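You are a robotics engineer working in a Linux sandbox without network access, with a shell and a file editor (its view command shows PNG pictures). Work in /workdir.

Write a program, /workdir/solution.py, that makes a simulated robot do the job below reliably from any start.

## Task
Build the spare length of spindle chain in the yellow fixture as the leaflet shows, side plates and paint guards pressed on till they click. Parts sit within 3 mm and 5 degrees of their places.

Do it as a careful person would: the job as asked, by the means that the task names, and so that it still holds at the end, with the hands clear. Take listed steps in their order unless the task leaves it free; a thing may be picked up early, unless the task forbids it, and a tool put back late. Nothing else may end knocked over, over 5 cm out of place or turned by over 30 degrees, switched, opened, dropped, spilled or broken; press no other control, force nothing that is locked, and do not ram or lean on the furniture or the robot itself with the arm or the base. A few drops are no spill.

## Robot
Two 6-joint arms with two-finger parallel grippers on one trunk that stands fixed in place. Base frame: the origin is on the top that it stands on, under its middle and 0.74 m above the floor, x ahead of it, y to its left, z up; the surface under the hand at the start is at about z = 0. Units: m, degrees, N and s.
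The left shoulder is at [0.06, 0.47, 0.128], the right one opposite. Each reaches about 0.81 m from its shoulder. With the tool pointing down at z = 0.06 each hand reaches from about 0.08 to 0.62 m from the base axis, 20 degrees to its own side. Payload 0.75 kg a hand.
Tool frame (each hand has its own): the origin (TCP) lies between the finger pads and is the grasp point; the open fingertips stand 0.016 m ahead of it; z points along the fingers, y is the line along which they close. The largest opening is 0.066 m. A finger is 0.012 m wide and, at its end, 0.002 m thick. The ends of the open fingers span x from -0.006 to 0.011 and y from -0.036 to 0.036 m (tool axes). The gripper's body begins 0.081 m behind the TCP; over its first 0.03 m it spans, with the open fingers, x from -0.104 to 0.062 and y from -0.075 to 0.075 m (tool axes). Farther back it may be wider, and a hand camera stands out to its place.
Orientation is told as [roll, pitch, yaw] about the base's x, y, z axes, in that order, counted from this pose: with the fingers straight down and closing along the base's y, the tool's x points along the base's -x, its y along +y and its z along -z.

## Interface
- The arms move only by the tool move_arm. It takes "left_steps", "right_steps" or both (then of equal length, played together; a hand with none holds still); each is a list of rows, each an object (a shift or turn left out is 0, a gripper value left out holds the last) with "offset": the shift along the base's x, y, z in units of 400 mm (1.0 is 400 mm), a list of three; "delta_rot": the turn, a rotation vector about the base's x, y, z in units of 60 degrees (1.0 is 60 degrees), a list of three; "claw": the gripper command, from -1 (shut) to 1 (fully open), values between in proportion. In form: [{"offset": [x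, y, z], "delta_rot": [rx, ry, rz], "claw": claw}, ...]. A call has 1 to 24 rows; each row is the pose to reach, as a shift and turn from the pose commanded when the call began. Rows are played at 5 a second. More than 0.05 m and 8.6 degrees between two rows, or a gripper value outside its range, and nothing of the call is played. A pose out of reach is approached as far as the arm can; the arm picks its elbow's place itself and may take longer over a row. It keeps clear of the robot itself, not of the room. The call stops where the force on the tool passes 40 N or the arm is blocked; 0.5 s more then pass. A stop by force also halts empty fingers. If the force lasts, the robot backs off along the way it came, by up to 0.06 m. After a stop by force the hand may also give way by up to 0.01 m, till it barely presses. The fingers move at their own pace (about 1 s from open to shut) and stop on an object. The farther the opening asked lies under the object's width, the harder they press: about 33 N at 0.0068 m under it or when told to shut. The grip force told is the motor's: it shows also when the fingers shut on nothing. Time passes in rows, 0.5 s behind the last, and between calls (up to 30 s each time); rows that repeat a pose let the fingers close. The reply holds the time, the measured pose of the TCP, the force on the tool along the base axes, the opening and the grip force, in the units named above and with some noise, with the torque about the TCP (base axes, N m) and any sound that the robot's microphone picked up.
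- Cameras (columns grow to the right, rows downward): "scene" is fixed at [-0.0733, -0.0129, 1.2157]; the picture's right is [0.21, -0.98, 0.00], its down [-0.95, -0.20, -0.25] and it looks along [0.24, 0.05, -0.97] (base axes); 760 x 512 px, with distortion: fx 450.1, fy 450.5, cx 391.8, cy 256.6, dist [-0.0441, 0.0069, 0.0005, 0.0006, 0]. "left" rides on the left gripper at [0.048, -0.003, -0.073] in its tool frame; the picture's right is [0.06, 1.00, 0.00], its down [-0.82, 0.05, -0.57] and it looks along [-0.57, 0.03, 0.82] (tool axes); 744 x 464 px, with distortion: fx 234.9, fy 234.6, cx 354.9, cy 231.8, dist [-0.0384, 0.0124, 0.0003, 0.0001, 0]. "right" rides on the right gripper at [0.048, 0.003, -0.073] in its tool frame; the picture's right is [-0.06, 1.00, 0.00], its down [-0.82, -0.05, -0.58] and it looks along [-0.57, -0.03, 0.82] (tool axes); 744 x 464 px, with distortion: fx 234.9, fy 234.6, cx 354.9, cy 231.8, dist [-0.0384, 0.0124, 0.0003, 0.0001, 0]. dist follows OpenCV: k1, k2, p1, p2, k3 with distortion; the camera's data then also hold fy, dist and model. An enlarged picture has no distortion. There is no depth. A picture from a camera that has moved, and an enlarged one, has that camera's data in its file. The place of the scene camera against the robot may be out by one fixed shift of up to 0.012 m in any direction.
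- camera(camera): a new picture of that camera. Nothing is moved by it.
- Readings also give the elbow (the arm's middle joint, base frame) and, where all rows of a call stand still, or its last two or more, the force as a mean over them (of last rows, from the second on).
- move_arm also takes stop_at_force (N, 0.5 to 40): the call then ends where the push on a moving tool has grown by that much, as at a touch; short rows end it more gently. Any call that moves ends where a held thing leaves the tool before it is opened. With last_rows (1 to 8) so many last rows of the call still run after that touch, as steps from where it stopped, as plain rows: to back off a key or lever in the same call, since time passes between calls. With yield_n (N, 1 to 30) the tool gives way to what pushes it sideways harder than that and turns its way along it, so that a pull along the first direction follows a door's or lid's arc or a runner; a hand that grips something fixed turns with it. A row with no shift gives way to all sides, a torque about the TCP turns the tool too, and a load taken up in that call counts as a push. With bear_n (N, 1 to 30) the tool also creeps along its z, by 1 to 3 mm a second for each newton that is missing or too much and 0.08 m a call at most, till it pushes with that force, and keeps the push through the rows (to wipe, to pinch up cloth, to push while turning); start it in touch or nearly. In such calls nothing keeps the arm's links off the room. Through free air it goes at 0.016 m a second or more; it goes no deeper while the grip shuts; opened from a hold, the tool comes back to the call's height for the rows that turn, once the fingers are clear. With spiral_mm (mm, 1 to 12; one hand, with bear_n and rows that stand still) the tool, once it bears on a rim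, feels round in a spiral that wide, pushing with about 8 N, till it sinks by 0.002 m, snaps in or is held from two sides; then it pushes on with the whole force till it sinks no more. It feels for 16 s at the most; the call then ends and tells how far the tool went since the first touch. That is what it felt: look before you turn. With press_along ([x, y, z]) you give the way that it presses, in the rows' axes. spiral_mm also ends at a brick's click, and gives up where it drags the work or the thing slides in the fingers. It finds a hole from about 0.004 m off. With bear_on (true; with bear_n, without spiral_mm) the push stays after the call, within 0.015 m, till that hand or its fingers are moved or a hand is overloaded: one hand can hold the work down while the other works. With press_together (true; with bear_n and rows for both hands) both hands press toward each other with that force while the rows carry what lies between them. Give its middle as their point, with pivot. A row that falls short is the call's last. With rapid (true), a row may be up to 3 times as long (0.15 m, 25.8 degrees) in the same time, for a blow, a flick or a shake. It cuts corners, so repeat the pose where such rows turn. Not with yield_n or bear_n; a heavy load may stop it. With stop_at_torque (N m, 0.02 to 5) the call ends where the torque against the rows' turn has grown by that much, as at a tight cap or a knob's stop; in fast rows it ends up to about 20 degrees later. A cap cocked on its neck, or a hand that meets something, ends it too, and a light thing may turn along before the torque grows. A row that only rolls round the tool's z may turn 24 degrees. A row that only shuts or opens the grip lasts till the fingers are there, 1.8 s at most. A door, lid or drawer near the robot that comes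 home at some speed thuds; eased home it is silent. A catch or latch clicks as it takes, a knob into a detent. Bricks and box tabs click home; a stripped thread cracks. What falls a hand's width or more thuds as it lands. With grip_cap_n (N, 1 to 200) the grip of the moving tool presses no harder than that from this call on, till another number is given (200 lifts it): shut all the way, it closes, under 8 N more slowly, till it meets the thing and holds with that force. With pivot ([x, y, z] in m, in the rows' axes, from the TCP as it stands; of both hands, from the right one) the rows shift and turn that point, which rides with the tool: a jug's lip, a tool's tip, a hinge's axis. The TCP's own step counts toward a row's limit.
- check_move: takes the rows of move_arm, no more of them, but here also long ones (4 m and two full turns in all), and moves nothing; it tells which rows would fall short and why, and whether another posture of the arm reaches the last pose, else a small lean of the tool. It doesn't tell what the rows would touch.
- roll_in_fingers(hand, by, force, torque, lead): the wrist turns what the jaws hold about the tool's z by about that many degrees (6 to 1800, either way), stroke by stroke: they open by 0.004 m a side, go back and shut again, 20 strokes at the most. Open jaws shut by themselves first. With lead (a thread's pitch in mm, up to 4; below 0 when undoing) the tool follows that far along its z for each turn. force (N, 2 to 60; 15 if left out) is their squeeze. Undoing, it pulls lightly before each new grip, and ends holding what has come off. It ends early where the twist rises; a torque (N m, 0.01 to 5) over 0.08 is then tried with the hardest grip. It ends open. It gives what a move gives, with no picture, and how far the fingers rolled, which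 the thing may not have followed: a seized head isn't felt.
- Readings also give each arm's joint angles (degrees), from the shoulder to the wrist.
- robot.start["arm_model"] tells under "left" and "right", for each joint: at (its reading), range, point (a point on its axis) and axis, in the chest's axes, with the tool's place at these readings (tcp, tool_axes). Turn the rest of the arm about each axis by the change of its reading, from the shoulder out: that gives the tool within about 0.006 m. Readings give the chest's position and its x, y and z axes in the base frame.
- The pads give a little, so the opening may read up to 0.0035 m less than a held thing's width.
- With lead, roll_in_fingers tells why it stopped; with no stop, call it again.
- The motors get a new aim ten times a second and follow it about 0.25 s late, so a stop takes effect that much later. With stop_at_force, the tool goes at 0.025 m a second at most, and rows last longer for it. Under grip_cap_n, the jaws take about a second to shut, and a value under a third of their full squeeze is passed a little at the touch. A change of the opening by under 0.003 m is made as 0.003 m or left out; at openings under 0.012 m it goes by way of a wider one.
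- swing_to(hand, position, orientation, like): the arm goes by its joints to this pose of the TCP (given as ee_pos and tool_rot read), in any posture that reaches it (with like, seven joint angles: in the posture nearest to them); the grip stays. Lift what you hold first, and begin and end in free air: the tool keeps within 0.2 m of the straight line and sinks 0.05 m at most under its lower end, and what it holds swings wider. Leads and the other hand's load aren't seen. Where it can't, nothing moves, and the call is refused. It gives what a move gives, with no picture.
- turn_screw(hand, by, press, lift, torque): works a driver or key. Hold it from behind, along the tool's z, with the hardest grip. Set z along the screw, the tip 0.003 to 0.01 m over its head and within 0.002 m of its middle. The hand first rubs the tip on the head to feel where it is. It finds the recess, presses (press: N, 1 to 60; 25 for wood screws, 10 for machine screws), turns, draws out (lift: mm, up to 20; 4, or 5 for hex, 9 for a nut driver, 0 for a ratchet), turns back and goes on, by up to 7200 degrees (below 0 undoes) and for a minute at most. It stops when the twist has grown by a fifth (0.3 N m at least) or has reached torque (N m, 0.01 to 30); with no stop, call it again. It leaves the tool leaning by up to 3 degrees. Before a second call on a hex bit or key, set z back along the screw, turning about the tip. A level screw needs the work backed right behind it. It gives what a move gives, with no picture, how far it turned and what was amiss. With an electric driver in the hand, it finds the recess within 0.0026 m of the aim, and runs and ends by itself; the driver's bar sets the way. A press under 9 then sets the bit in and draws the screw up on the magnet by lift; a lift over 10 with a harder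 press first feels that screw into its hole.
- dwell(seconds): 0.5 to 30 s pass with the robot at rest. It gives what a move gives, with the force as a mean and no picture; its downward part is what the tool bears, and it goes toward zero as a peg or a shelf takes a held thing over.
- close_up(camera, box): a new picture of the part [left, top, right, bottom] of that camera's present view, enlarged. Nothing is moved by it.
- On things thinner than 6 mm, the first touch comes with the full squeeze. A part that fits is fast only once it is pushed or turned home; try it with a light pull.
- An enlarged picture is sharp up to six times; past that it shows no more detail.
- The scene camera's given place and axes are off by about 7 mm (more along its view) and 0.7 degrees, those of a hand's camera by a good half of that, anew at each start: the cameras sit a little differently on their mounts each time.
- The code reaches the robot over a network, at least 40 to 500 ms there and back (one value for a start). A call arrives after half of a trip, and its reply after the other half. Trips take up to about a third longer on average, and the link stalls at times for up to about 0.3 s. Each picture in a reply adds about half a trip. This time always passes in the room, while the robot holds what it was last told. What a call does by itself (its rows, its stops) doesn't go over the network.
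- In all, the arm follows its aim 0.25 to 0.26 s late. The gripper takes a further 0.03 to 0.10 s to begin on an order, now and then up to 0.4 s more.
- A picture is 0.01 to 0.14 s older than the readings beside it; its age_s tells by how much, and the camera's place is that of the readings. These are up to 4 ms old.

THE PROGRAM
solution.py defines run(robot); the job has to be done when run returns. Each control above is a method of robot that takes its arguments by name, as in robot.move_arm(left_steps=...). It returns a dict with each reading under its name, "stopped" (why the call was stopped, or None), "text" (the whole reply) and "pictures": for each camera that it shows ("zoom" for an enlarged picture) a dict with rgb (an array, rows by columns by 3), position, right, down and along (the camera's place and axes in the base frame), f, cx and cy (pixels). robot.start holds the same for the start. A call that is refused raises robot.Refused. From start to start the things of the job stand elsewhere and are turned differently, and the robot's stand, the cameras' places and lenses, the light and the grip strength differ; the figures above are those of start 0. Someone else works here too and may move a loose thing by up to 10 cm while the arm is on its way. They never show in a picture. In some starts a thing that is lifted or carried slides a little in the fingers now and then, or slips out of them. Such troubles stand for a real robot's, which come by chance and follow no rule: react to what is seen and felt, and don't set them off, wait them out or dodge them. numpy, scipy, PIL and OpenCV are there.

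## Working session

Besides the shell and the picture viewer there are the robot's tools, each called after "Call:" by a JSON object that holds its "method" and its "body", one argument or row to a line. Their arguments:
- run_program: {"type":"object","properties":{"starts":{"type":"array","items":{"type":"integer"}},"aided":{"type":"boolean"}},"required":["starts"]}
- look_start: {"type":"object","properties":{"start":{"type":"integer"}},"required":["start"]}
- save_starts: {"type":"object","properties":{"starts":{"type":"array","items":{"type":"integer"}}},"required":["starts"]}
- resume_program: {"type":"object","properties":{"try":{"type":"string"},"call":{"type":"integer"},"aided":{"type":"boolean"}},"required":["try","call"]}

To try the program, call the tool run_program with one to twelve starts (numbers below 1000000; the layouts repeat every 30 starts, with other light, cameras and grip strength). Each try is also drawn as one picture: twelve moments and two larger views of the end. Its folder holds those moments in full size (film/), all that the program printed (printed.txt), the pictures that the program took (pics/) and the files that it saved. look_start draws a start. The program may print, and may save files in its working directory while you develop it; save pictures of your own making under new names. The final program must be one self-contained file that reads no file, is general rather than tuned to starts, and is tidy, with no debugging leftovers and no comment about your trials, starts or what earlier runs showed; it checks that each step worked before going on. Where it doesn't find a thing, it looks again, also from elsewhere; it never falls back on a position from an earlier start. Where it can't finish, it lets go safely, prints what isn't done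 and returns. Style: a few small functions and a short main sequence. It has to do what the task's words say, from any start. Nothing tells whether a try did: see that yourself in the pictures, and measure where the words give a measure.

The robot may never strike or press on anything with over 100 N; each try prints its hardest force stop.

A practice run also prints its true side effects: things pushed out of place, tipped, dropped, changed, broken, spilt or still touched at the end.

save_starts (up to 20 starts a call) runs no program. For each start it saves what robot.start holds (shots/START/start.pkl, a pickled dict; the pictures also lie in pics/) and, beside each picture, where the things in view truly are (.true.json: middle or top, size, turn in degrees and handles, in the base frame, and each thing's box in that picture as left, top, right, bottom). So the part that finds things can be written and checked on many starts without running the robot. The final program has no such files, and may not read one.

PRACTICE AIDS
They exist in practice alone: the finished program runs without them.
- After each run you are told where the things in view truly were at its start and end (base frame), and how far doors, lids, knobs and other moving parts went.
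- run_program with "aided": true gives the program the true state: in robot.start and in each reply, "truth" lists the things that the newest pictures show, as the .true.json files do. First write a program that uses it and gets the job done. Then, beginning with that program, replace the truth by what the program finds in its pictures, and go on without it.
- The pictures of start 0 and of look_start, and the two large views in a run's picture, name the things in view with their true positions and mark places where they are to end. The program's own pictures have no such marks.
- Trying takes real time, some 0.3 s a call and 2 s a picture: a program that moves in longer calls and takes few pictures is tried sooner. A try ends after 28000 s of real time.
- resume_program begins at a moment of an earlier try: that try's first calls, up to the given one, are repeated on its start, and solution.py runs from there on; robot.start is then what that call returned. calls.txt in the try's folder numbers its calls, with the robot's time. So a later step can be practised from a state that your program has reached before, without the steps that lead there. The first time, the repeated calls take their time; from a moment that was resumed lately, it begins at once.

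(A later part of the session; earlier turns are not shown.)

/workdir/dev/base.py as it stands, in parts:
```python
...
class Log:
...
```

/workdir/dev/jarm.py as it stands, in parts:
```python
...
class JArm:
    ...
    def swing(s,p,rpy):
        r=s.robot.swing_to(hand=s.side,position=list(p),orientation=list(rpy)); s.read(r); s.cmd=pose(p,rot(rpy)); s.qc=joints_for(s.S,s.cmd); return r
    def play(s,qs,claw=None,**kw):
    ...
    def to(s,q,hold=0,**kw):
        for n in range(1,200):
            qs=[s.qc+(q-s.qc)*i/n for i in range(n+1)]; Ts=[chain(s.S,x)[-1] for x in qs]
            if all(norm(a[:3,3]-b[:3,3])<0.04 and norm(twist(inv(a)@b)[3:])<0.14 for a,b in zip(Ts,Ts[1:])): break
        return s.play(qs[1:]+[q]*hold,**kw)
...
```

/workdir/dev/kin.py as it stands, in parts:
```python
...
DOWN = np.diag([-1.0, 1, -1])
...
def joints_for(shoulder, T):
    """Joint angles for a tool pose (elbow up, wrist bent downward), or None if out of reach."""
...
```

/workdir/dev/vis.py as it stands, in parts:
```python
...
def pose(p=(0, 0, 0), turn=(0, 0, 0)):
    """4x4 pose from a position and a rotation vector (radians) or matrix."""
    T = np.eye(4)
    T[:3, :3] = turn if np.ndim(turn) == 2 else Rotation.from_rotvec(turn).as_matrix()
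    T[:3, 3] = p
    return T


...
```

View /workdir/start0/pics/000_scene.png

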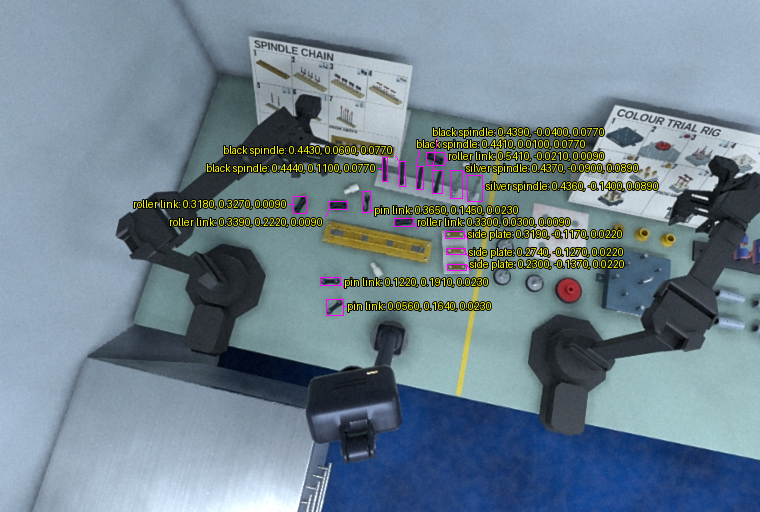

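```bash
cd /workdir && cat solution.py dev/t12.py dev/t13.py dev/t8.py dev/ba.py dev/mont.py; ls runs/007_start1 runs/007_start1/pics | head -80; cat shots/0/pics/*scene*.true.json | head -60
```

```text
import sys; sys.path.insert(0,'/workdir/dev')
from jarm import *
import pickle
def run(robot):
    robot=Log(robot)
    A={s:JArm(robot,s) for s in ('left','right')}
    park={'left':[0.34,0.3,0.25],'right':[0.32,-0.36,0.25]}
    for s in A: print(A[s].swing(park[s],[0,0,0])['text'][-300:])
    sc=View(robot.camera(camera='scene')['pictures']['scene'])
    w,F=find_fixture(sc); print(w,twist(F))
    rng=np.random.default_rng(int(abs(F[1,3])*1e4))
    for s,a in A.items():
        qp=a.qc.copy()
        for c in (1,0,1):
            a.play([a.qc],claw=c)
            robot.close_up(camera=s,box=[235,120,485,276])
        n=0; poses=[]
        while n<16:
            tilt=rng.normal(size=3)*[0.35,0.35,0]; yaw=rng.uniform(-np.pi,np.pi)
            R=pose(turn=tilt)[:3,:3]@pose(turn=[0,0,yaw])[:3,:3]@DOWN
            look=apply(F,[rng.uniform(-.08,.08),0,0.01]); d=R@unit(np.array([-0.12,0,1]))
            cam=look-d*rng.uniform(0.17,0.3); T=pose(cam-R@[0.048,0,-0.073],R)
            q=joints_for(a.S,T)
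            if q is None or q[2]<-1.25 or q[4]<0.4 or q[4]>2.1 or abs(q[5])>2.9 or abs(q[3])>1.5 or q[1]<-0.1: continue
            ok=True
            for t in np.linspace(0,1,15):
                Ti=chain(a.S,a.qc+(q-a.qc)*t)[-1]
                P=apply(Ti,np.array([[0,.04,.016],[0,-.04,.016],[.03,.08,-.07],[-.03,.08,-.07],[.03,-.08,-.07],[-.03,-.08,-.07],[-.13,0,-.1],[.07,0,-.07],[0,0,-.2]]))
                if (P[:,2]<0.075).any() or ((P[:,0]>0.34)&(P[:,2]<0.2)).any() or (np.hypot(P[:,0],P[:,1])<0.13).any() or (P[:,0]>0.5).any(): ok=False
            if not ok: continue
            a.to(q,hold=6); robot.camera(camera=s); n+=1
        a.to(joints_for(a.S,pose([0.27,0.05 if s=='left' else -0.1,0.2],DOWN)))
        q0=joints_for(a.S,pose([0.25,0.02 if s=='left' else -0.05,0.1],DOWN)); a.to(q0,hold=8)
        a.hist.append((robot.n,None,'ramp'))
        for k in list(range(1,9))+list(range(7,-9,-1))+list(range(-7,1)):
            a.play([q0+np.radians(0.2*k)]*2)
        a.hist.append((robot.n,None,'creep'))
        a.play([q0+np.radians(1.5)])
        for i in range(6): a.play([a.qc])
        a.hist.append((robot.n,None,'dither'))
        for i in range(4):
            q1=q0+np.radians(rng.uniform(-1,1,6))
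            a.play([q1+np.radians(1.2)*(1-j/10)*(-1)**j for j in range(10) for _ in range(2)]+[q1]*2)
        a.to(joints_for(a.S,pose([0.27,0.05 if s=='left' else -0.1,0.24],DOWN))); a.to(qp)
    pickle.dump((F,{s:A[s].hist for s in A}),open('hist.pkl','wb'))
from ba import *
from t8 import MOUNT
names='xa xb za zb th  xn xf y1 t1 t2'.split()
p0=np.array([7,-4,16,16,1,16,-15,1,12,12.])
def fing(p,gap):
    xa,xb,za,zb,th,xn,xf,y1,t1,t2=p
    return [Solid([(x,s*(gap/2+y),z) for x,y,z in ((xa,0,za),(xb,0,zb),(xa,th,za),(xb,th,zb),(xn,y1,-15),(xf,y1,-15),(xn,t1,-15),(xf,t2,-15))],DARK) for s in (-1,1)]
if __name__=='__main__':
  import ba
  # two gaps share one pose: give each view its own model through a wrapper
  o0=ba.outline
  def o1(v,M,T,cover=(),spacing=7):
    r=o0(v,M[v.gap],T,cover,spacing); k=r[0][:,2]>-0.008
    return [a[k] for a in r]
  ba.outline=o1
  G=[]
  for d in sorted(glob.glob('/workdir/runs/007*')):
    fs=sorted(glob.glob(d+'/pics/*zoom.png'))
    for s,k in (('left',0),('right',3)):
        vs=[View(load(f)) for f in fs[k:k+2]]; vs[0].gap=66; vs[1].gap=33
        T=inv(MOUNT[s])
        T=fit(vs[:1],fing(p0,66),T,[.004]*3+[.002]*3,reach=(.1,.05,.02),cover=[([block((-50,50),(-90,90),(-30,-8),None)],T,0)])[0]
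        G.append([vs,T,()])
  T0=[g[1] for g in G]
  p,e,rs=bundle(lambda p:{g:fing(p,g) for g in (66,33)},p0,np.array([.01,2,.01,.3,1,3,3,1,3,3]),G,reaches=(30,25,20,12,8,5,4,3),spread=np.r_[[.02]*3,[.0001]*3])
  for a,b,c in zip(names,p,e): print(a,'%.2f+-%.2f'%(b,c),end='; ')
  print(rs)
  for g,s in zip(G,['left','right']*3): print(twist(inv(MOUNT[s])@inv(g[1]))*1000,(inv(g[1])[:3,3]-MOUNT[s][:3,3])*1000)
  M={g:fing(p,g) for g in (66,33)}
  hcat([dr(v,[(M,G[-1][1])])[130:] for v in G[-1][0]])
from t8 import *
from vis import fixture_solids
FX=fixture_solids()
def model(o,p,s,mode):
    q=o['qq']; 
    q=q+p[:6]+(mode>0)*p[12:18]*o['tau']+(mode>1)*p[18:24]*np.tanh(o['tau']/0.03)+(mode>2)*(p[24:30]*np.sin(q)+p[30:36]*np.cos(q))+(mode>3)*(p[36:42]*o['dirn'])
    return chain(o['S'],q)[-1]@MOUNT[s]@pose(p[6:9],p[9:12])
K=42
def resid(x,st,mode):
    F=pose([x[0],x[1],0],[0,0,x[2]]); r=[]
    for i,s in enumerate(('left','right')):
        for o in data[st,s]:
            if o['sc']<0.6: continue
            C=model(o,x[3+K*i:3+K*i+K],s,mode)
            r.append(o['W']@twist(inv(o['T'])@inv(C)@F))
    pr=np.r_[[1,1,1],np.tile(np.r_[[.08]*6,[.003]*3,[.008]*3,[.03]*6,[.01]*6,[.02]*18],2)]
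    return np.r_[np.ravel(r),(x*(np.arange(len(x))>2))/pr]
for st in sorted(set(k[0] for k in data)):
    F=data[st,'left'][0]['F']
    for s in ('left','right'):
        prev=None
        for o in data[st,s]:
            o['qq']=joints_for(o['S'],o['told']@inv(MOUNT[s])); o['tau']=grav(o['S'],o['qq']); o['v']=View(load(o['f']))
            o['dirn']=np.zeros(6) if prev is None else np.sign(o['qq']-prev); prev=o['qq']
            o['T'],o['sc'],A=fit([o['v']],FX,o['T'],[.02]*3+[.1]*3,reach=(0.02,0.01)); o['W']=np.linalg.cholesky(A*6+1e-3*np.eye(6)).T
    x=np.r_[F[:2,3],twist(F)[5],np.zeros(2*K)]
    for mode in (0,0,1,2,3,4):
        R=least_squares(resid,x,args=(st,mode),loss='soft_l1',x_scale=0.01,max_nfev=12); x=R.x
        r=R.fun[:-len(x)].reshape(-1,6); F=pose([x[0],x[1],0],[0,0,x[2]])
        E=[]
        for i,s in enumerate(('left','right')):
            for o in data[st,s]:
                T0=inv(model(o,x[3+K*i:3+K*i+K],s,mode))@F
                if mode==0:
                    o['T'],o['sc'],A=fit([o['v']],FX,T0,[.01]*3+[.05]*3,reach=(0.04,0.02,0.01)); o['W']=np.linalg.cholesky(A*6+1e-3*np.eye(6)).T
                if o['sc']>0.6: E.append(twist(inv(o['T'])@T0))
        E=np.array(E)
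        print(st,mode,len(r),'chi',r.std().round(2),'mm',E[:,:3].std(0)*1000,'deg',np.degrees(E[:,3:].std(0)),'F',x[:2]*1000,np.degrees(x[2]).round(2))
        if mode in (1,4):
          for i in (0,1):
            p=x[3+K*i:3+K*i+K]; print('   off',np.degrees(p[:6]),'cam',p[6:9]*1000,np.degrees(p[9:12]),'comp',np.degrees(p[13:18]),*(['bl',np.degrees(p[21:24]),'dir',np.degrees(p[36:])] if mode>1 else []))
from tools import *
from kin import *
from scipy.optimize import least_squares
np.set_printoptions(linewidth=220,suppress=True,precision=2)
data=pickle.load(open('cal.pkl','rb'))
MOUNT={s:np.mean([[twist(inv(o['tool'])@o['told']) for o in data[k]] for k in data if k[1]==s],(0,1)) for s in ('left','right')}
MOUNT={s:pose(m[:3],m[3:]) for s,m in MOUNT.items()}
MASS=[(1,(0.02,0,0.2),0.8),(2,(0.1,0,0),0.32),(3,(0.05,0,0),0.41),(4,(0.045,0,0.01),0.12),(5,(0.11,0,0.015),0.6)]
def grav(S,q):
    L=chain(S,q); tau=np.zeros(6)
    for k,c,m in MASS:
        P=apply(L[k],c)
        for j in range(k+1): tau[j]+=np.cross(P-L[j][:3,3],[0,0,-9.81*m])@(L[j][:3,:3]@AXES[j])
    return tau
def resid(x,st,mode):
    F=pose([x[0],x[1],0],[0,0,x[2]]); r=[]
    for i,s in enumerate(('left','right')):
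        p=x[3+24*i:27+24*i]
        for o in data[st,s]:
            if o['sc']<0.66: continue
            if 'qq' not in o: o['qq']=joints_for(o['S'],o['told']@inv(MOUNT[s])); o['tau']=grav(o['S'],o['qq'])
            q=o['qq']+p[:6]+(mode>0)*p[12:18]*o['tau']+(mode>1)*p[18:24]*np.tanh(o['tau']/0.05)
            C=chain(o['S'],q)[-1]@MOUNT[s]@pose(p[6:9],p[9:12])
            Cm=F@inv(o['T'])
            # compare at the fixture
            D=inv(C)@Cm; e=twist(D); e[:3]=apply(D,o['T'][:3,3])-o['T'][:3,3]
            r.append(e/[.001,.001,.001,.005,.005,.005])
    pr=np.r_[[1,1,1],np.tile(np.r_[[.08]*6,[.003]*3,[.008]*3,[.03]*6,[.01]*6],2)]
    return np.r_[np.ravel(r),(x*(np.arange(len(x))>2))/pr]
if __name__=='__main__':
  for st in sorted(set(k[0] for k in data)):
    F=data[st,'left'][0]['F']
    for mode in (0,1,2):
        x0=np.r_[F[:2,3],twist(F)[5],np.zeros(48)]
        R=least_squares(resid,x0,args=(st,mode),loss='soft_l1',x_scale=0.01); x=R.x
        r=R.fun[:-51].reshape(-1,6)
        print(st,mode,'rms mm',r[:,:3].std(0),'deg',np.degrees(r[:,3:].std(0)*.005),'F',x[:2]*1000,np.degrees(x[2]).round(2))
        if mode==2:
          for i in (0,1):
            p=x[3+24*i:27+24*i]; print('   off',np.degrees(p[:6]),'cam',p[6:9]*1000,np.degrees(p[9:12]),'comp',np.degrees(p[13:18]),'bl',np.degrees(p[21:]))
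from tools import *
from vis import *
from scipy.spatial import cKDTree
np.set_printoptions(linewidth=220,suppress=True,precision=2)
def dr(v,items):
    im=v.rgb.copy()
    for it in items:
        for p in outline(v,it[0],it[1],it[2] if len(it)>2 else (),spacing=6)[1]: cv2.circle(im,tuple(np.round(p*16).astype(int)),10,(255,0,0),-1,cv2.LINE_AA,4)
    return im
def bundle(model,p0,sig,groups,reaches=(12,10,8,6,5,4,3,3),spread=np.r_[[.02]*3,[.05]*3]):
    """groups: list of [views,T,cover]; returns dims"""
    p=p0.copy()
    for reach in reaches:
        n=len(p); N=n+6*len(groups); A=np.zeros((N,N)); b=np.zeros(N); A[:n,:n]=np.diag(1/sig**2); b[:n]=(p0-p)/sig**2
        M=model(p); Ms=[model(p+0.1*e) for e in np.eye(n)]; rs=[]
        for g,(views,T,cover) in enumerate(groups):
            k=slice(n+6*g,n+6*g+6); A[k,k]+=np.diag(1/spread**2)
            for v in views:
                P,px,nr,tn=outline(v,M,T,cover)
                if len(P)<3: continue
                rc=reach if v.f[0]>400 else max(3,reach//3)
                s,st=edge_strength(v,px,nr,tn,rc); w=st*np.exp(-.5*(s/(rc*.6))**2); i=w.argmax(1)
                w=w*(abs(s-s[i][:,None])<=1.5); m=w.sum(1); off=w@s/(m+1e-9); wt=m/(m+.3)/(1+(off/(rc*.35))**2)
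                J=np.zeros((len(P),N))
                def dist(Mx):
                    _,q,qn,_=outline(v,Mx,T,cover,spacing=2); j=cKDTree(np.c_[q,qn*8]).query(np.c_[px,nr*8])[1]; return ((q[j]-px)*qn[j]).sum(1)
                d0=dist(M)
                for j in range(n): J[:,j]=np.clip((dist(Ms[j])-d0)/0.1,-v.f[0]/60,v.f[0]/60)
                J[:,k]=np.array([((v.project(apply(T@pose(d[:3],d[3:]),P))-px)*nr).sum(1) for d in np.eye(6)*1e-6]).T*1e6
                A+=J.T@(J*wt[:,None]); b+=J.T@(wt*off); rs.append((np.average(off**2,weights=wt+1e-9))**.5)
        x=np.linalg.solve(A,b); p=p+x[:n]
        for g in range(len(groups)): groups[g][1]=groups[g][1]@pose(x[n+6*g:n+6*g+3],x[n+6*g+3:n+6*g+6])
    return p,np.sqrt(np.diag(inv(A)))[:n],np.array(rs)
import sys
from PIL import Image, ImageDraw
def mont(fs,out='/workdir/pics/m.png',cols=2,w=744):
    ims=[Image.open(f).convert('RGB') for f in fs]
    ims=[i.resize((w,int(i.height*w/i.width)),Image.LANCZOS) if i.width!=w else i for i in ims]
    h=max(i.height for i in ims); rows=(len(ims)+cols-1)//cols
    W=Image.new('RGB',(w*cols,h*rows))
    for k,(i,f) in enumerate(zip(ims,fs)):
        ImageDraw.Draw(i).text((3,3),f.split('/')[-1][:-4],fill=(255,0,0))
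        W.paste(i,((k%cols)*w,(k//cols)*h))
    W.save(out)
if __name__=='__main__':
    mont(sys.argv[3:],cols=int(sys.argv[1]),w=int(sys.argv[2]))
runs/007_start1:
calls.txt
film
film.png
hist.pkl
log.pkl
pics
printed.txt
solution.py

runs/007_start1/pics:
000_left.json
000_left.png
000_right.json
000_right.png
000_scene.json
000_scene.png
003_scene.json
003_scene.png
005_zoom.json
005_zoom.png
007_zoom.json
007_zoom.png
009_zoom.json
009_zoom.png
012_left.json
012_left.png
016_left.json
016_left.png
019_left.json
019_left.png
021_left.json
021_left.png
024_left.json
024_left.png
028_left.json
028_left.png
030_left.json
030_left.png
033_left.json
033_left.png
035_left.json
035_left.png
038_left.json
038_left.png
042_left.json
042_left.png
045_left.json
045_left.png
047_left.json
047_left.png
050_left.json
050_left.png
052_left.json
052_left.png
055_left.json
055_left.png
114_zoom.json
114_zoom.png
116_zoom.json
116_zoom.png
118_zoom.json
118_zoom.png
121_right.json
121_right.png
123_right.json
123_right.png
125_right.json
125_right.png
128_right.json
128_right.png
130_right.json
130_right.png
132_right.json
132_right.png
136_right.json
136_right.png
139_right.json
139_right.png
143_right.json
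{"time_s": 0.0, "things": [{"name": "pin link", "centre": [0.056, 0.164, 0.023], "size": [0.051, 0.016, 0.046], "yaw": -39.0, "tilt": 0, "foot_top_z": [0.0, 0.046], "box": [326, 299, 343, 315]}, {"name": "pin link", "centre": [0.365, 0.145, 0.023], "size": [0.051, 0.016, 0.046], "yaw": -176.0, "tilt": 0, "foot_top_z": [0.0, 0.046], "box": [362, 191, 370, 212]}, {"name": "pin link", "centre": [0.122, 0.191, 0.023], "size": [0.051, 0.016, 0.046], "yaw": -75.0, "tilt": 0, "foot_top_z": [0.0, 0.046], "box": [320, 277, 340, 285]}, {"name": "roller link", "centre": [0.33, 0.03, 0.009], "size": [0.051, 0.016, 0.018], "yaw": -71.0, "tilt": 0, "foot_top_z": [0.0, 0.018], "box": [394, 218, 413, 226]}, {"name": "roller link", "centre": [0.318, 0.327, 0.009], "size": [0.051, 0.016, 0.018], "yaw": -17.0, "tilt": 0, "foot_top_z": [0.0, 0.018], "box": [293, 196, 306, 213]}, {"name": "roller link", "centre": [0.339, 0.222, 0.009], "size": [0.051, 0.016, 0.018], "yaw": -78.0, "tilt": 0, "foot_top_z": [0.0, 0.018], "box": [329, 201, 347, 209]}, {"name": "roller link", "centre": [0.541, -0.021, 0.009], "size": [0.051, 0.016, 0.018], "yaw": -106.0, "tilt": 0, "foot_top_z": [0.0, 0.018], "box": [426, 152, 444, 165]}, {"name": "black spindle", "centre": [0.444, 0.11, 0.077], "size": [0.014, 0.014, 0.133], "yaw": 88.0, "tilt": 0, "foot_top_z": [0.01, 0.143], "box": [382, 157, 387, 181]}, {"name": "silver spindle", "centre": [0.437, -0.09, 0.089], "size": [0.019, 0.019, 0.157], "yaw": 88.0, "tilt": 0, "foot_top_z": [0.01, 0.167], "box": [450, 170, 462, 198]}, {"name": "black spindle", "centre": [0.443, 0.06, 0.077], "size": [0.014, 0.014, 0.133], "yaw": 88.0, "tilt": 0, "foot_top_z": [0.01, 0.143], "box": [399, 161, 405, 186]}, {"name": "black spindle", "centre": [0.441, 0.01, 0.077], "size": [0.014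, 0.014, 0.133], "yaw": 88.0, "tilt": 0, "foot_top_z": [0.01, 0.143], "box": [416, 166, 423, 189]}, {"name": "silver spindle", "centre": [0.436, -0.14, 0.089], "size": [0.019, 0.019, 0.157], "yaw": 88.0, "tilt": 0, "foot_top_z": [0.01, 0.167], "box": [467, 175, 482, 201]}, {"name": "black spindle", "centre": [0.439, -0.04, 0.077], "size": [0.014, 0.014, 0.133], "yaw": 88.0, "tilt": 0, "foot_top_z": [0.01, 0.143], "box": [432, 170, 442, 193]}, {"name": "side plate", "centre": [0.23, -0.137, 0.022], "size": [0.051, 0.016, 0.003], "yaw": -77.0, "tilt": 0, "foot_top_z": [0.02, 0.023], "box": [447, 264, 466, 270]}, {"name": "side plate", "centre": [0.274, -0.127, 0.022], "size": [0.051, 0.016, 0.003], "yaw": -77.0, "tilt": 0, "foot_top_z": [0.02, 0.023], "box": [446, 248, 465, 254]}, {"name": "side plate", "centre": [0.319, -0.117, 0.022], "size": [0.051, 0.016, 0.003], "yaw": -77.0, "tilt": 0, "foot_top_z": [0.02, 0.023], "box": [445, 231, 464, 238]}]}
```

```bash
cd /workdir && python3 dev/mont.py 2 744 runs/007_start1/pics/012_left.png runs/007_start1/pics/021_left.png runs/007_start1/pics/005_zoom.png runs/007_start1/pics/125_right.png; nproc; free -g; ls runs/00[2-6]*/pics | grep png | wc -l
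```

```text
2
               total        used        free      shared  buff/cache   available
Mem:               3           0           3           0           0           3
Swap:              0           0           0
75
```

View /workdir/pics/m.png

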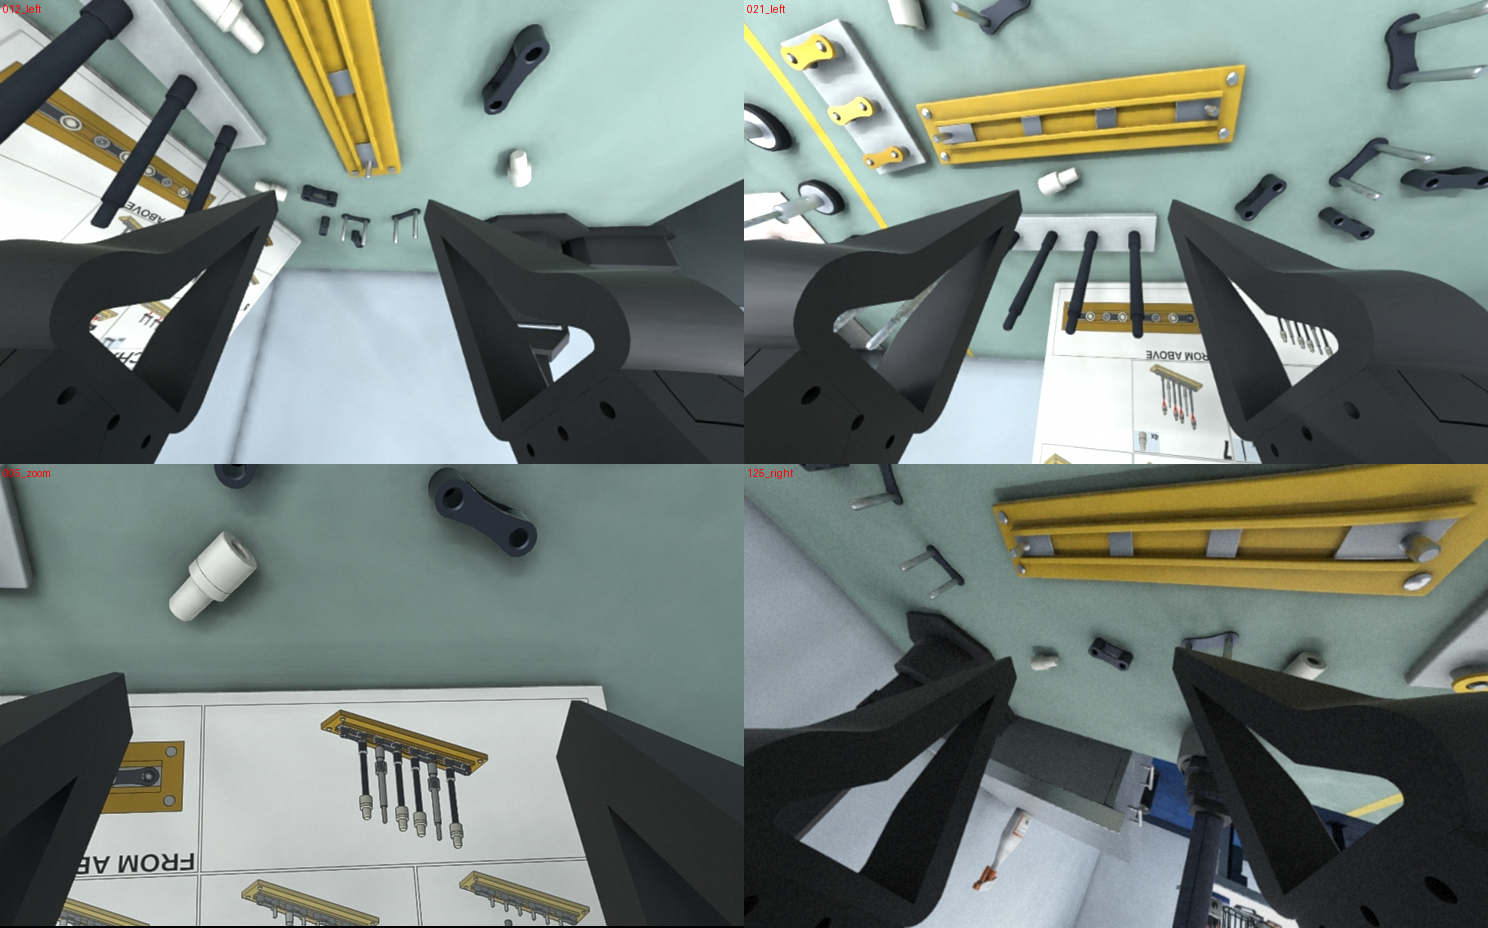

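View /workdir/runs/007_start1/film.png

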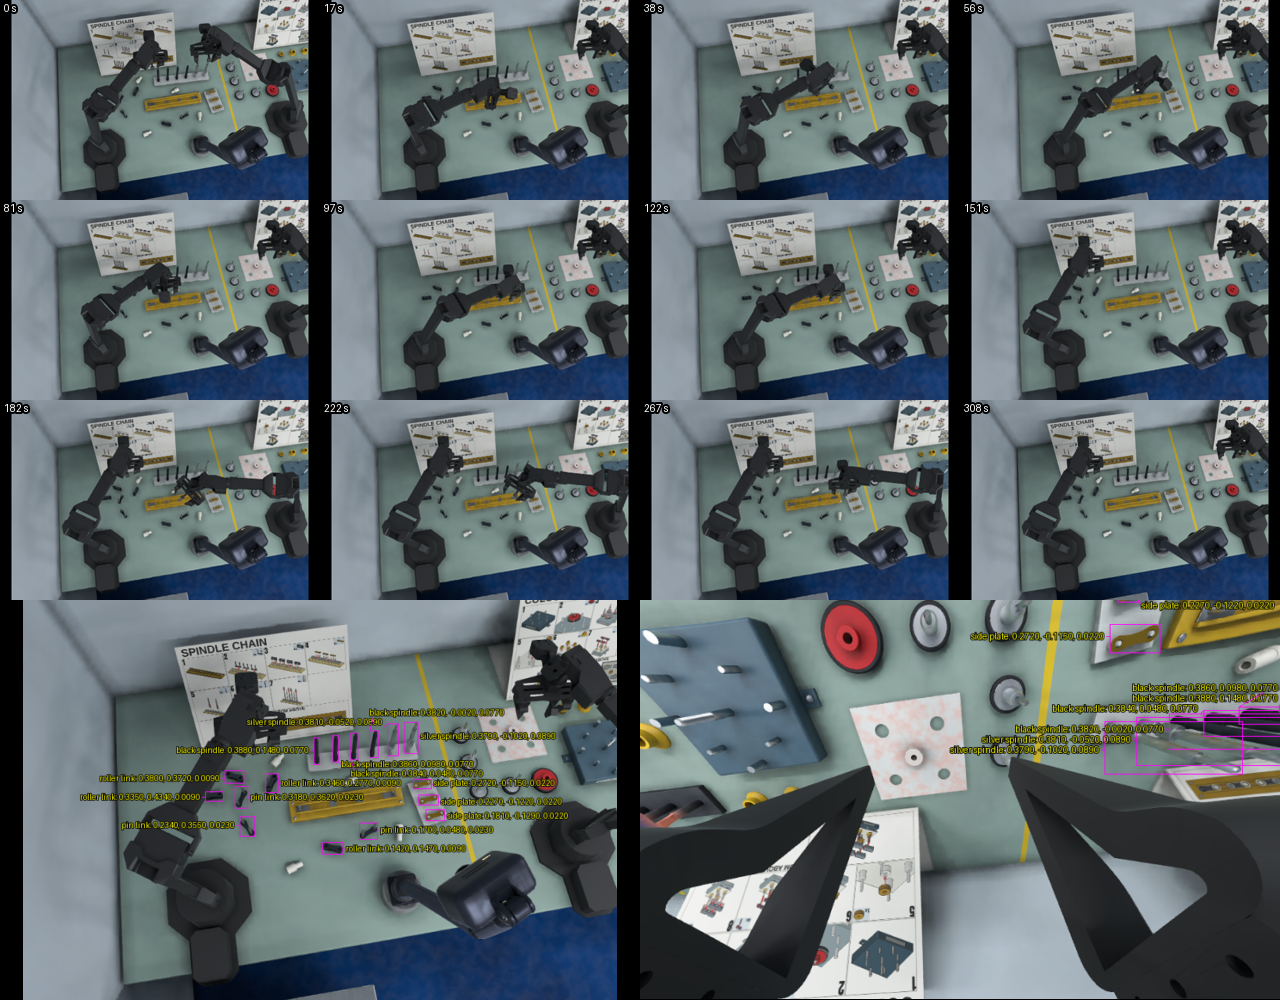

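```bash
cd /workdir && cat > solution.py <<'EOF'
import sys; sys.path.insert(0,'/workdir/dev')
from jarm import *
import pickle
def run(robot):
    robot=Log(robot)
    A={s:JArm(robot,s) for s in ('left','right')}
    park={'left':[0.34,0.3,0.25],'right':[0.32,-0.36,0.25]}
    for s in A: A[s].swing(park[s],[0,0,0])
    a=A['left']
    q0=joints_for(a.S,pose([0.2,0.08,0.13],DOWN)); a.to(q0+np.radians([-3,-3,3,-3,-3,-3])); a.to(q0,hold=8)
    sg=np.array([1,1,-1,1,1,1])
    a.hist.append((robot.n,None,'ramp'))
    for k in list(range(1,17))+list(range(10,-18,-1)):
        a.play([q0+np.radians(0.05*k)*sg*(1+np.array([0,1,0,0,0,0])*(k<11 and len(a.hist)>20))])
    a.hist.append((robot.n,None,'dyn'))
    q0=joints_for(a.S,pose([0.22,0.15,0.22],DOWN)); a.to(q0,hold=6)
    for j,d in ((3,7),(3,-7),(0,4),(0,-4),(4,7),(4,-7),(5,8),(5,-8)):
        q=a.qc.copy(); a.play([q+np.radians(d*i)*np.eye(6)[j] for i in (1,2,3)])
        for i in range(2 if j==3 else 1): a.play([a.qc])
    pickle.dump(a.hist,open('hist.pkl','wb'))
EOF
```

```text
(no output)
```

Call:
{"method": "run_program", "body": {
  "starts": [1,3,4,5,9,11]
}}

```text
start 1: the program ran to its end; ended at 64 s after 67 calls; force stops 0; side effects: none; picture: runs/008_start1/film.png
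truly, at the start (base frame, m): pin link middle [0.17, 0.048, 0.023], turned 111.0 degrees; pin link middle [0.318, 0.362, 0.023], turned -31.0 degrees; pin link middle [0.234, 0.355, 0.023], turned -151.0 degrees; roller link middle [0.346, 0.277, 0.009], turned -34.0 degrees; roller link middle [0.142, 0.147, 0.009], turned -113.0 degrees; roller link middle [0.335, 0.434, 0.009], turned 89.0 degrees; roller link middle [0.38, 0.372, 0.009], turned 62.0 degrees; black spindle middle [0.388, 0.148, 0.077], turned 88.0 degrees; silver spindle middle [0.381, -0.052, 0.089], turned 88.0 degrees; black spindle middle [0.386, 0.098, 0.077], turned 88.0 degrees; black spindle middle [0.384, 0.048, 0.077], turned 88.0 degrees; silver spindle middle [0.379, -0.102, 0.089], turned 88.0 degrees; black spindle middle [0.382, -0.002, 0.077], turned 88.0 degrees; side plate middle [0.181, -0.129, 0.022], turned -82.0 degrees; side plate middle [0.227, -0.122, 0.022], turned -82.0 degrees; side plate middle [0.272, -0.115, 0.022], turned -82.0 degrees
truly, at the end (base frame, m): pin link middle [0.17, 0.048, 0.023], turned 111.0 degrees; pin link middle [0.318, 0.362, 0.023], turned -31.0 degrees; pin link middle [0.234, 0.355, 0.023], turned -151.0 degrees; roller link middle [0.346, 0.277, 0.009], turned -34.0 degrees; roller link middle [0.142, 0.147, 0.009], turned -113.0 degrees; roller link middle [0.335, 0.434, 0.009], turned 89.0 degrees; roller link middle [0.38, 0.372, 0.009], turned 62.0 degrees; black spindle middle [0.388, 0.148, 0.077], turned 88.0 degrees; silver spindle middle [0.381, -0.052, 0.089], turned 88.0 degrees; black spindle middle [0.386, 0.098, 0.077], turned 88.0 degrees; black spindle middle [0.384, 0.048, 0.077], turned 88.0 degrees; silver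 spindle middle [0.379, -0.102, 0.089], turned 88.0 degrees; black spindle middle [0.382, -0.002, 0.077], turned 88.0 degrees; side plate middle [0.181, -0.129, 0.022], turned -82.0 degrees; side plate middle [0.227, -0.122, 0.022], turned -82.0 degrees; side plate middle [0.272, -0.115, 0.022], turned -82.0 degrees

start 3: the program ran to its end; ended at 69 s after 67 calls; force stops 0; side effects: none; picture: runs/008_start3/film.png
truly, at the start (base frame, m): pin link middle [0.161, 0.027, 0.023], turned -29.0 degrees; pin link middle [0.45, 0.156, 0.023], turned 9.0 degrees; pin link middle [0.435, 0.212, 0.023], turned 95.0 degrees; roller link middle [0.091, 0.164, 0.009], turned 2.0 degrees; roller link middle [0.261, 0.235, 0.009], turned -36.0 degrees; roller link middle [0.343, 0.068, 0.009], turned -88.0 degrees; roller link middle [0.188, 0.239, 0.009], turned -92.0 degrees; black spindle middle [0.447, 0.047, 0.077], turned 81.0 degrees; silver spindle middle [0.416, -0.151, 0.089], turned 81.0 degrees; black spindle middle [0.439, -0.003, 0.077], turned 81.0 degrees; black spindle middle [0.431, -0.052, 0.077], turned 81.0 degrees; silver spindle middle [0.408, -0.2, 0.089], turned 81.0 degrees; black spindle middle [0.424, -0.102, 0.077], turned 81.0 degrees; side plate middle [0.163, -0.175, 0.022], turned -104.0 degrees; side plate middle [0.208, -0.186, 0.022], turned -104.0 degrees; side plate middle [0.253, -0.197, 0.022], turned -104.0 degrees
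truly, at the end (base frame, m): pin link middle [0.161, 0.027, 0.023], turned -29.0 degrees; pin link middle [0.45, 0.156, 0.023], turned 9.0 degrees; pin link middle [0.435, 0.212, 0.023], turned 95.0 degrees; roller link middle [0.091, 0.164, 0.009], turned 2.0 degrees; roller link middle [0.261, 0.235, 0.009], turned -36.0 degrees; roller link middle [0.343, 0.068, 0.009], turned -88.0 degrees; roller link middle [0.188, 0.239, 0.009], turned -92.0 degrees; black spindle middle [0.447, 0.047, 0.077], turned 81.0 degrees; silver spindle middle [0.416, -0.151, 0.089], turned 81.0 degrees; black spindle middle [0.439, -0.003, 0.077], turned 81.0 degrees; black spindle middle [0.431, -0.052, 0.077], turned 81.0 degrees; silver spindle middle [0.408, -0.2, 0.089], turned 81.0 degrees; black spindle middle [0.424, -0.102, 0.077], turned 81.0 degrees; side plate middle [0.163, -0.175, 0.022], turned -104.0 degrees; side plate middle [0.208, -0.186, 0.022], turned -104.0 degrees; side plate middle [0.253, -0.197, 0.022], turned -104.0 degrees

start 4: the program ran to its end; ended at 74 s after 67 calls; force stops 0; side effects: none; picture: runs/008_start4/film.png
truly, at the start (base frame, m): pin link middle [0.234, 0.278, 0.023], turned -112.0 degrees; pin link middle [0.202, -0.065, 0.023], turned -34.0 degrees; pin link middle [0.167, 0.304, 0.023], turned -171.0 degrees; roller link middle [0.249, 0.193, 0.009], turned 125.0 degrees; roller link middle [0.159, 0.009, 0.009], turned 112.0 degrees; roller link middle [0.143, 0.134, 0.009], turned -168.0 degrees; roller link middle [0.34, 0.015, 0.009], turned 36.0 degrees; black spindle middle [0.413, -0.017, 0.077], turned 91.0 degrees; silver spindle middle [0.417, -0.217, 0.089], turned 91.0 degrees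; black spindle middle [0.414, -0.067, 0.077], turned 91.0 degrees; black spindle middle [0.415, -0.117, 0.077], turned 91.0 degrees; silver spindle middle [0.418, -0.267, 0.089], turned 91.0 degrees; black spindle middle [0.416, -0.167, 0.077], turned 91.0 degrees; side plate middle [0.101, -0.225, 0.022], turned -99.0 degrees; side plate middle [0.146, -0.232, 0.022], turned -99.0 degrees; side plate middle [0.192, -0.239, 0.022], turned -99.0 degrees
truly, at the end (base frame, m): pin link middle [0.234, 0.278, 0.023], turned -112.0 degrees; pin link middle [0.202, -0.065, 0.023], turned -34.0 degrees; pin link middle [0.167, 0.304, 0.023], turned -171.0 degrees; roller link middle [0.249, 0.193, 0.009], turned 125.0 degrees; roller link middle [0.159, 0.009, 0.009], turned 112.0 degrees; roller link middle [0.143, 0.134, 0.009], turned -168.0 degrees; roller link middle [0.34, 0.015, 0.009], turned 36.0 degrees; black spindle middle [0.413, -0.017, 0.077], turned 91.0 degrees; silver spindle middle [0.417, -0.217, 0.089], turned 91.0 degrees; black spindle middle [0.414, -0.067, 0.077], turned 91.0 degrees; black spindle middle [0.415, -0.117, 0.077], turned 91.0 degrees; silver spindle middle [0.418, -0.267, 0.089], turned 91.0 degrees; black spindle middle [0.416, -0.167, 0.077], turned 91.0 degrees; side plate middle [0.101, -0.225, 0.022], turned -99.0 degrees; side plate middle [0.146, -0.232, 0.022], turned -99.0 degrees; side plate middle [0.192, -0.239, 0.022], turned -99.0 degrees

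start 5: the program ran to its end; ended at 67 s after 67 calls; force stops 0; side effects: none; picture: runs/008_start5/film.png
truly, at the start (base frame, m): pin link middle [0.134, 0.234, 0.023], turned -129.0 degrees; pin link middle [0.418, 0.066, 0.023], turned -28.0 degrees; pin link middle [0.34, -0.143, 0.023], turned 61.0 degrees; roller link middle [0.33, 0.017, 0.009], turned 71.0 degrees; roller link middle [0.22, 0.312, 0.009], turned -113.0 degrees; roller link middle [0.29, 0.349, 0.009], turned 46.0 degrees; roller link middle [0.338, 0.271, 0.009], turned 94.0 degrees; black spindle middle [0.443, -0.032, 0.077], turned 87.0 degrees; silver spindle middle [0.432, -0.232, 0.089], turned 87.0 degrees; black spindle middle [0.44, -0.082, 0.077], turned 87.0 degrees; black spindle middle [0.437, -0.132, 0.077], turned 87.0 degrees; silver spindle middle [0.429, -0.282, 0.089], turned 87.0 degrees; black spindle middle [0.434, -0.182, 0.077], turned 87.0 degrees; side plate middle [0.251, -0.248, 0.022], turned -89.0 degrees; side plate middle [0.297, -0.247, 0.022], turned -89.0 degrees; side plate middle [0.343, -0.245, 0.022], turned -89.0 degrees
truly, at the end (base frame, m): pin link middle [0.134, 0.234, 0.023], turned -129.0 degrees; pin link middle [0.418, 0.066, 0.023], turned -28.0 degrees; pin link middle [0.34, -0.143, 0.023], turned 61.0 degrees; roller link middle [0.33, 0.017, 0.009], turned 71.0 degrees; roller link middle [0.22, 0.312, 0.009], turned -113.0 degrees; roller link middle [0.29, 0.349, 0.009], turned 46.0 degrees; roller link middle [0.338, 0.271, 0.009], turned 94.0 degrees; black spindle middle [0.443, -0.032, 0.077], turned 87.0 degrees; silver spindle middle [0.432, -0.232, 0.089], turned 87.0 degrees; black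 spindle middle [0.44, -0.082, 0.077], turned 87.0 degrees; black spindle middle [0.437, -0.132, 0.077], turned 87.0 degrees; silver spindle middle [0.429, -0.282, 0.089], turned 87.0 degrees; black spindle middle [0.434, -0.182, 0.077], turned 87.0 degrees; side plate middle [0.251, -0.248, 0.022], turned -89.0 degrees; side plate middle [0.297, -0.247, 0.022], turned -89.0 degrees; side plate middle [0.343, -0.245, 0.022], turned -89.0 degrees

start 9: the program ran to its end; ended at 71 s after 67 calls; force stops 0; side effects: none; picture: runs/008_start9/film.png
truly, at the start (base frame, m): pin link middle [0.07, 0.294, 0.023], turned 114.0 degrees; pin link middle [0.354, 0.259, 0.023], turned 10.0 degrees; pin link middle [0.121, 0.197, 0.023], turned 138.0 degrees; roller link middle [0.33, 0.315, 0.009], turned -30.0 degrees; roller link middle [0.363, 0.167, 0.009], turned -105.0 degrees; roller link middle [0.198, 0.387, 0.009], turned -46.0 degrees; roller link middle [0.347, 0.087, 0.009], turned 26.0 degrees; black spindle middle [0.436, 0.135, 0.077], turned 92.0 degrees; silver spindle middle [0.444, -0.064, 0.089], turned 92.0 degrees; black spindle middle [0.438, 0.086, 0.077], turned 92.0 degrees; black spindle middle [0.44, 0.036, 0.077], turned 92.0 degrees; silver spindle middle [0.446, -0.114, 0.089], turned 92.0 degrees; black spindle middle [0.442, -0.014, 0.077], turned 92.0 degrees; side plate middle [0.247, -0.14, 0.022], turned -105.0 degrees; side plate middle [0.292, -0.152, 0.022], turned -105.0 degrees; side plate middle [0.336, -0.163, 0.022], turned -105.0 degrees
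truly, at the end (base frame, m): pin link middle [0.07, 0.294, 0.023], turned 114.0 degrees; pin link middle [0.354, 0.259, 0.023], turned 10.0 degrees; pin link middle [0.121, 0.197, 0.023], turned 138.0 degrees; roller link middle [0.33, 0.315, 0.009], turned -30.0 degrees; roller link middle [0.363, 0.167, 0.009], turned -105.0 degrees; roller link middle [0.198, 0.387, 0.009], turned -46.0 degrees; roller link middle [0.347, 0.087, 0.009], turned 26.0 degrees; black spindle middle [0.436, 0.135, 0.077], turned 92.0 degrees; silver spindle middle [0.444, -0.064, 0.089], turned 92.0 degrees; black spindle middle [0.438, 0.086, 0.077], turned 92.0 degrees; black spindle middle [0.44, 0.036, 0.077], turned 92.0 degrees; silver spindle middle [0.446, -0.114, 0.089], turned 92.0 degrees; black spindle middle [0.442, -0.014, 0.077], turned 92.0 degrees; side plate middle [0.247, -0.14, 0.022], turned -105.0 degrees; side plate middle [0.292, -0.152, 0.022], turned -105.0 degrees; side plate middle [0.336, -0.163, 0.022], turned -105.0 degrees

start 11: the program ran to its end; ended at 84 s after 67 calls; force stops 0; side effects: none; picture: runs/008_start11/film.png
truly, at the start (base frame, m): pin link middle [0.14, -0.01, 0.023], turned 133.0 degrees; pin link middle [0.446, 0.265, 0.023], turned -120.0 degrees; pin link middle [0.401, 0.167, 0.023], turned -2.0 degrees; roller link middle [0.364, 0.083, 0.009], turned 2.0 degrees; roller link middle [0.431, 0.101, 0.009], turned 136.0 degrees; roller link middle [0.217, 0.25, 0.009], turned 50.0 degrees; roller link middle [0.22, 0.169, 0.009], turned 85.0 degrees; black spindle middle [0.439, 0.035, 0.077], turned 89.0 degrees; silver spindle middle [0.434, -0.165, 0.089], turned 89.0 degrees; black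 spindle middle [0.438, -0.015, 0.077], turned 89.0 degrees; black spindle middle [0.436, -0.065, 0.077], turned 89.0 degrees; silver spindle middle [0.433, -0.215, 0.089], turned 89.0 degrees; black spindle middle [0.435, -0.115, 0.077], turned 89.0 degrees; side plate middle [0.167, -0.26, 0.022], turned -90.0 degrees; side plate middle [0.213, -0.259, 0.022], turned -90.0 degrees; side plate middle [0.259, -0.259, 0.022], turned -90.0 degrees
truly, at the end (base frame, m): pin link middle [0.14, -0.01, 0.023], turned 133.0 degrees; pin link middle [0.446, 0.265, 0.023], turned -120.0 degrees; pin link middle [0.401, 0.167, 0.023], turned -2.0 degrees; roller link middle [0.364, 0.083, 0.009], turned 2.0 degrees; roller link middle [0.431, 0.101, 0.009], turned 136.0 degrees; roller link middle [0.217, 0.25, 0.009], turned 50.0 degrees; roller link middle [0.22, 0.169, 0.009], turned 85.0 degrees; black spindle middle [0.439, 0.035, 0.077], turned 89.0 degrees; silver spindle middle [0.434, -0.165, 0.089], turned 89.0 degrees; black spindle middle [0.438, -0.015, 0.077], turned 89.0 degrees; black spindle middle [0.436, -0.065, 0.077], turned 89.0 degrees; silver spindle middle [0.433, -0.215, 0.089], turned 89.0 degrees; black spindle middle [0.435, -0.115, 0.077], turned 89.0 degrees; side plate middle [0.167, -0.26, 0.022], turned -90.0 degrees; side plate middle [0.213, -0.259, 0.022], turned -90.0 degrees; side plate middle [0.259, -0.259, 0.022], turned -90.0 degrees
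```

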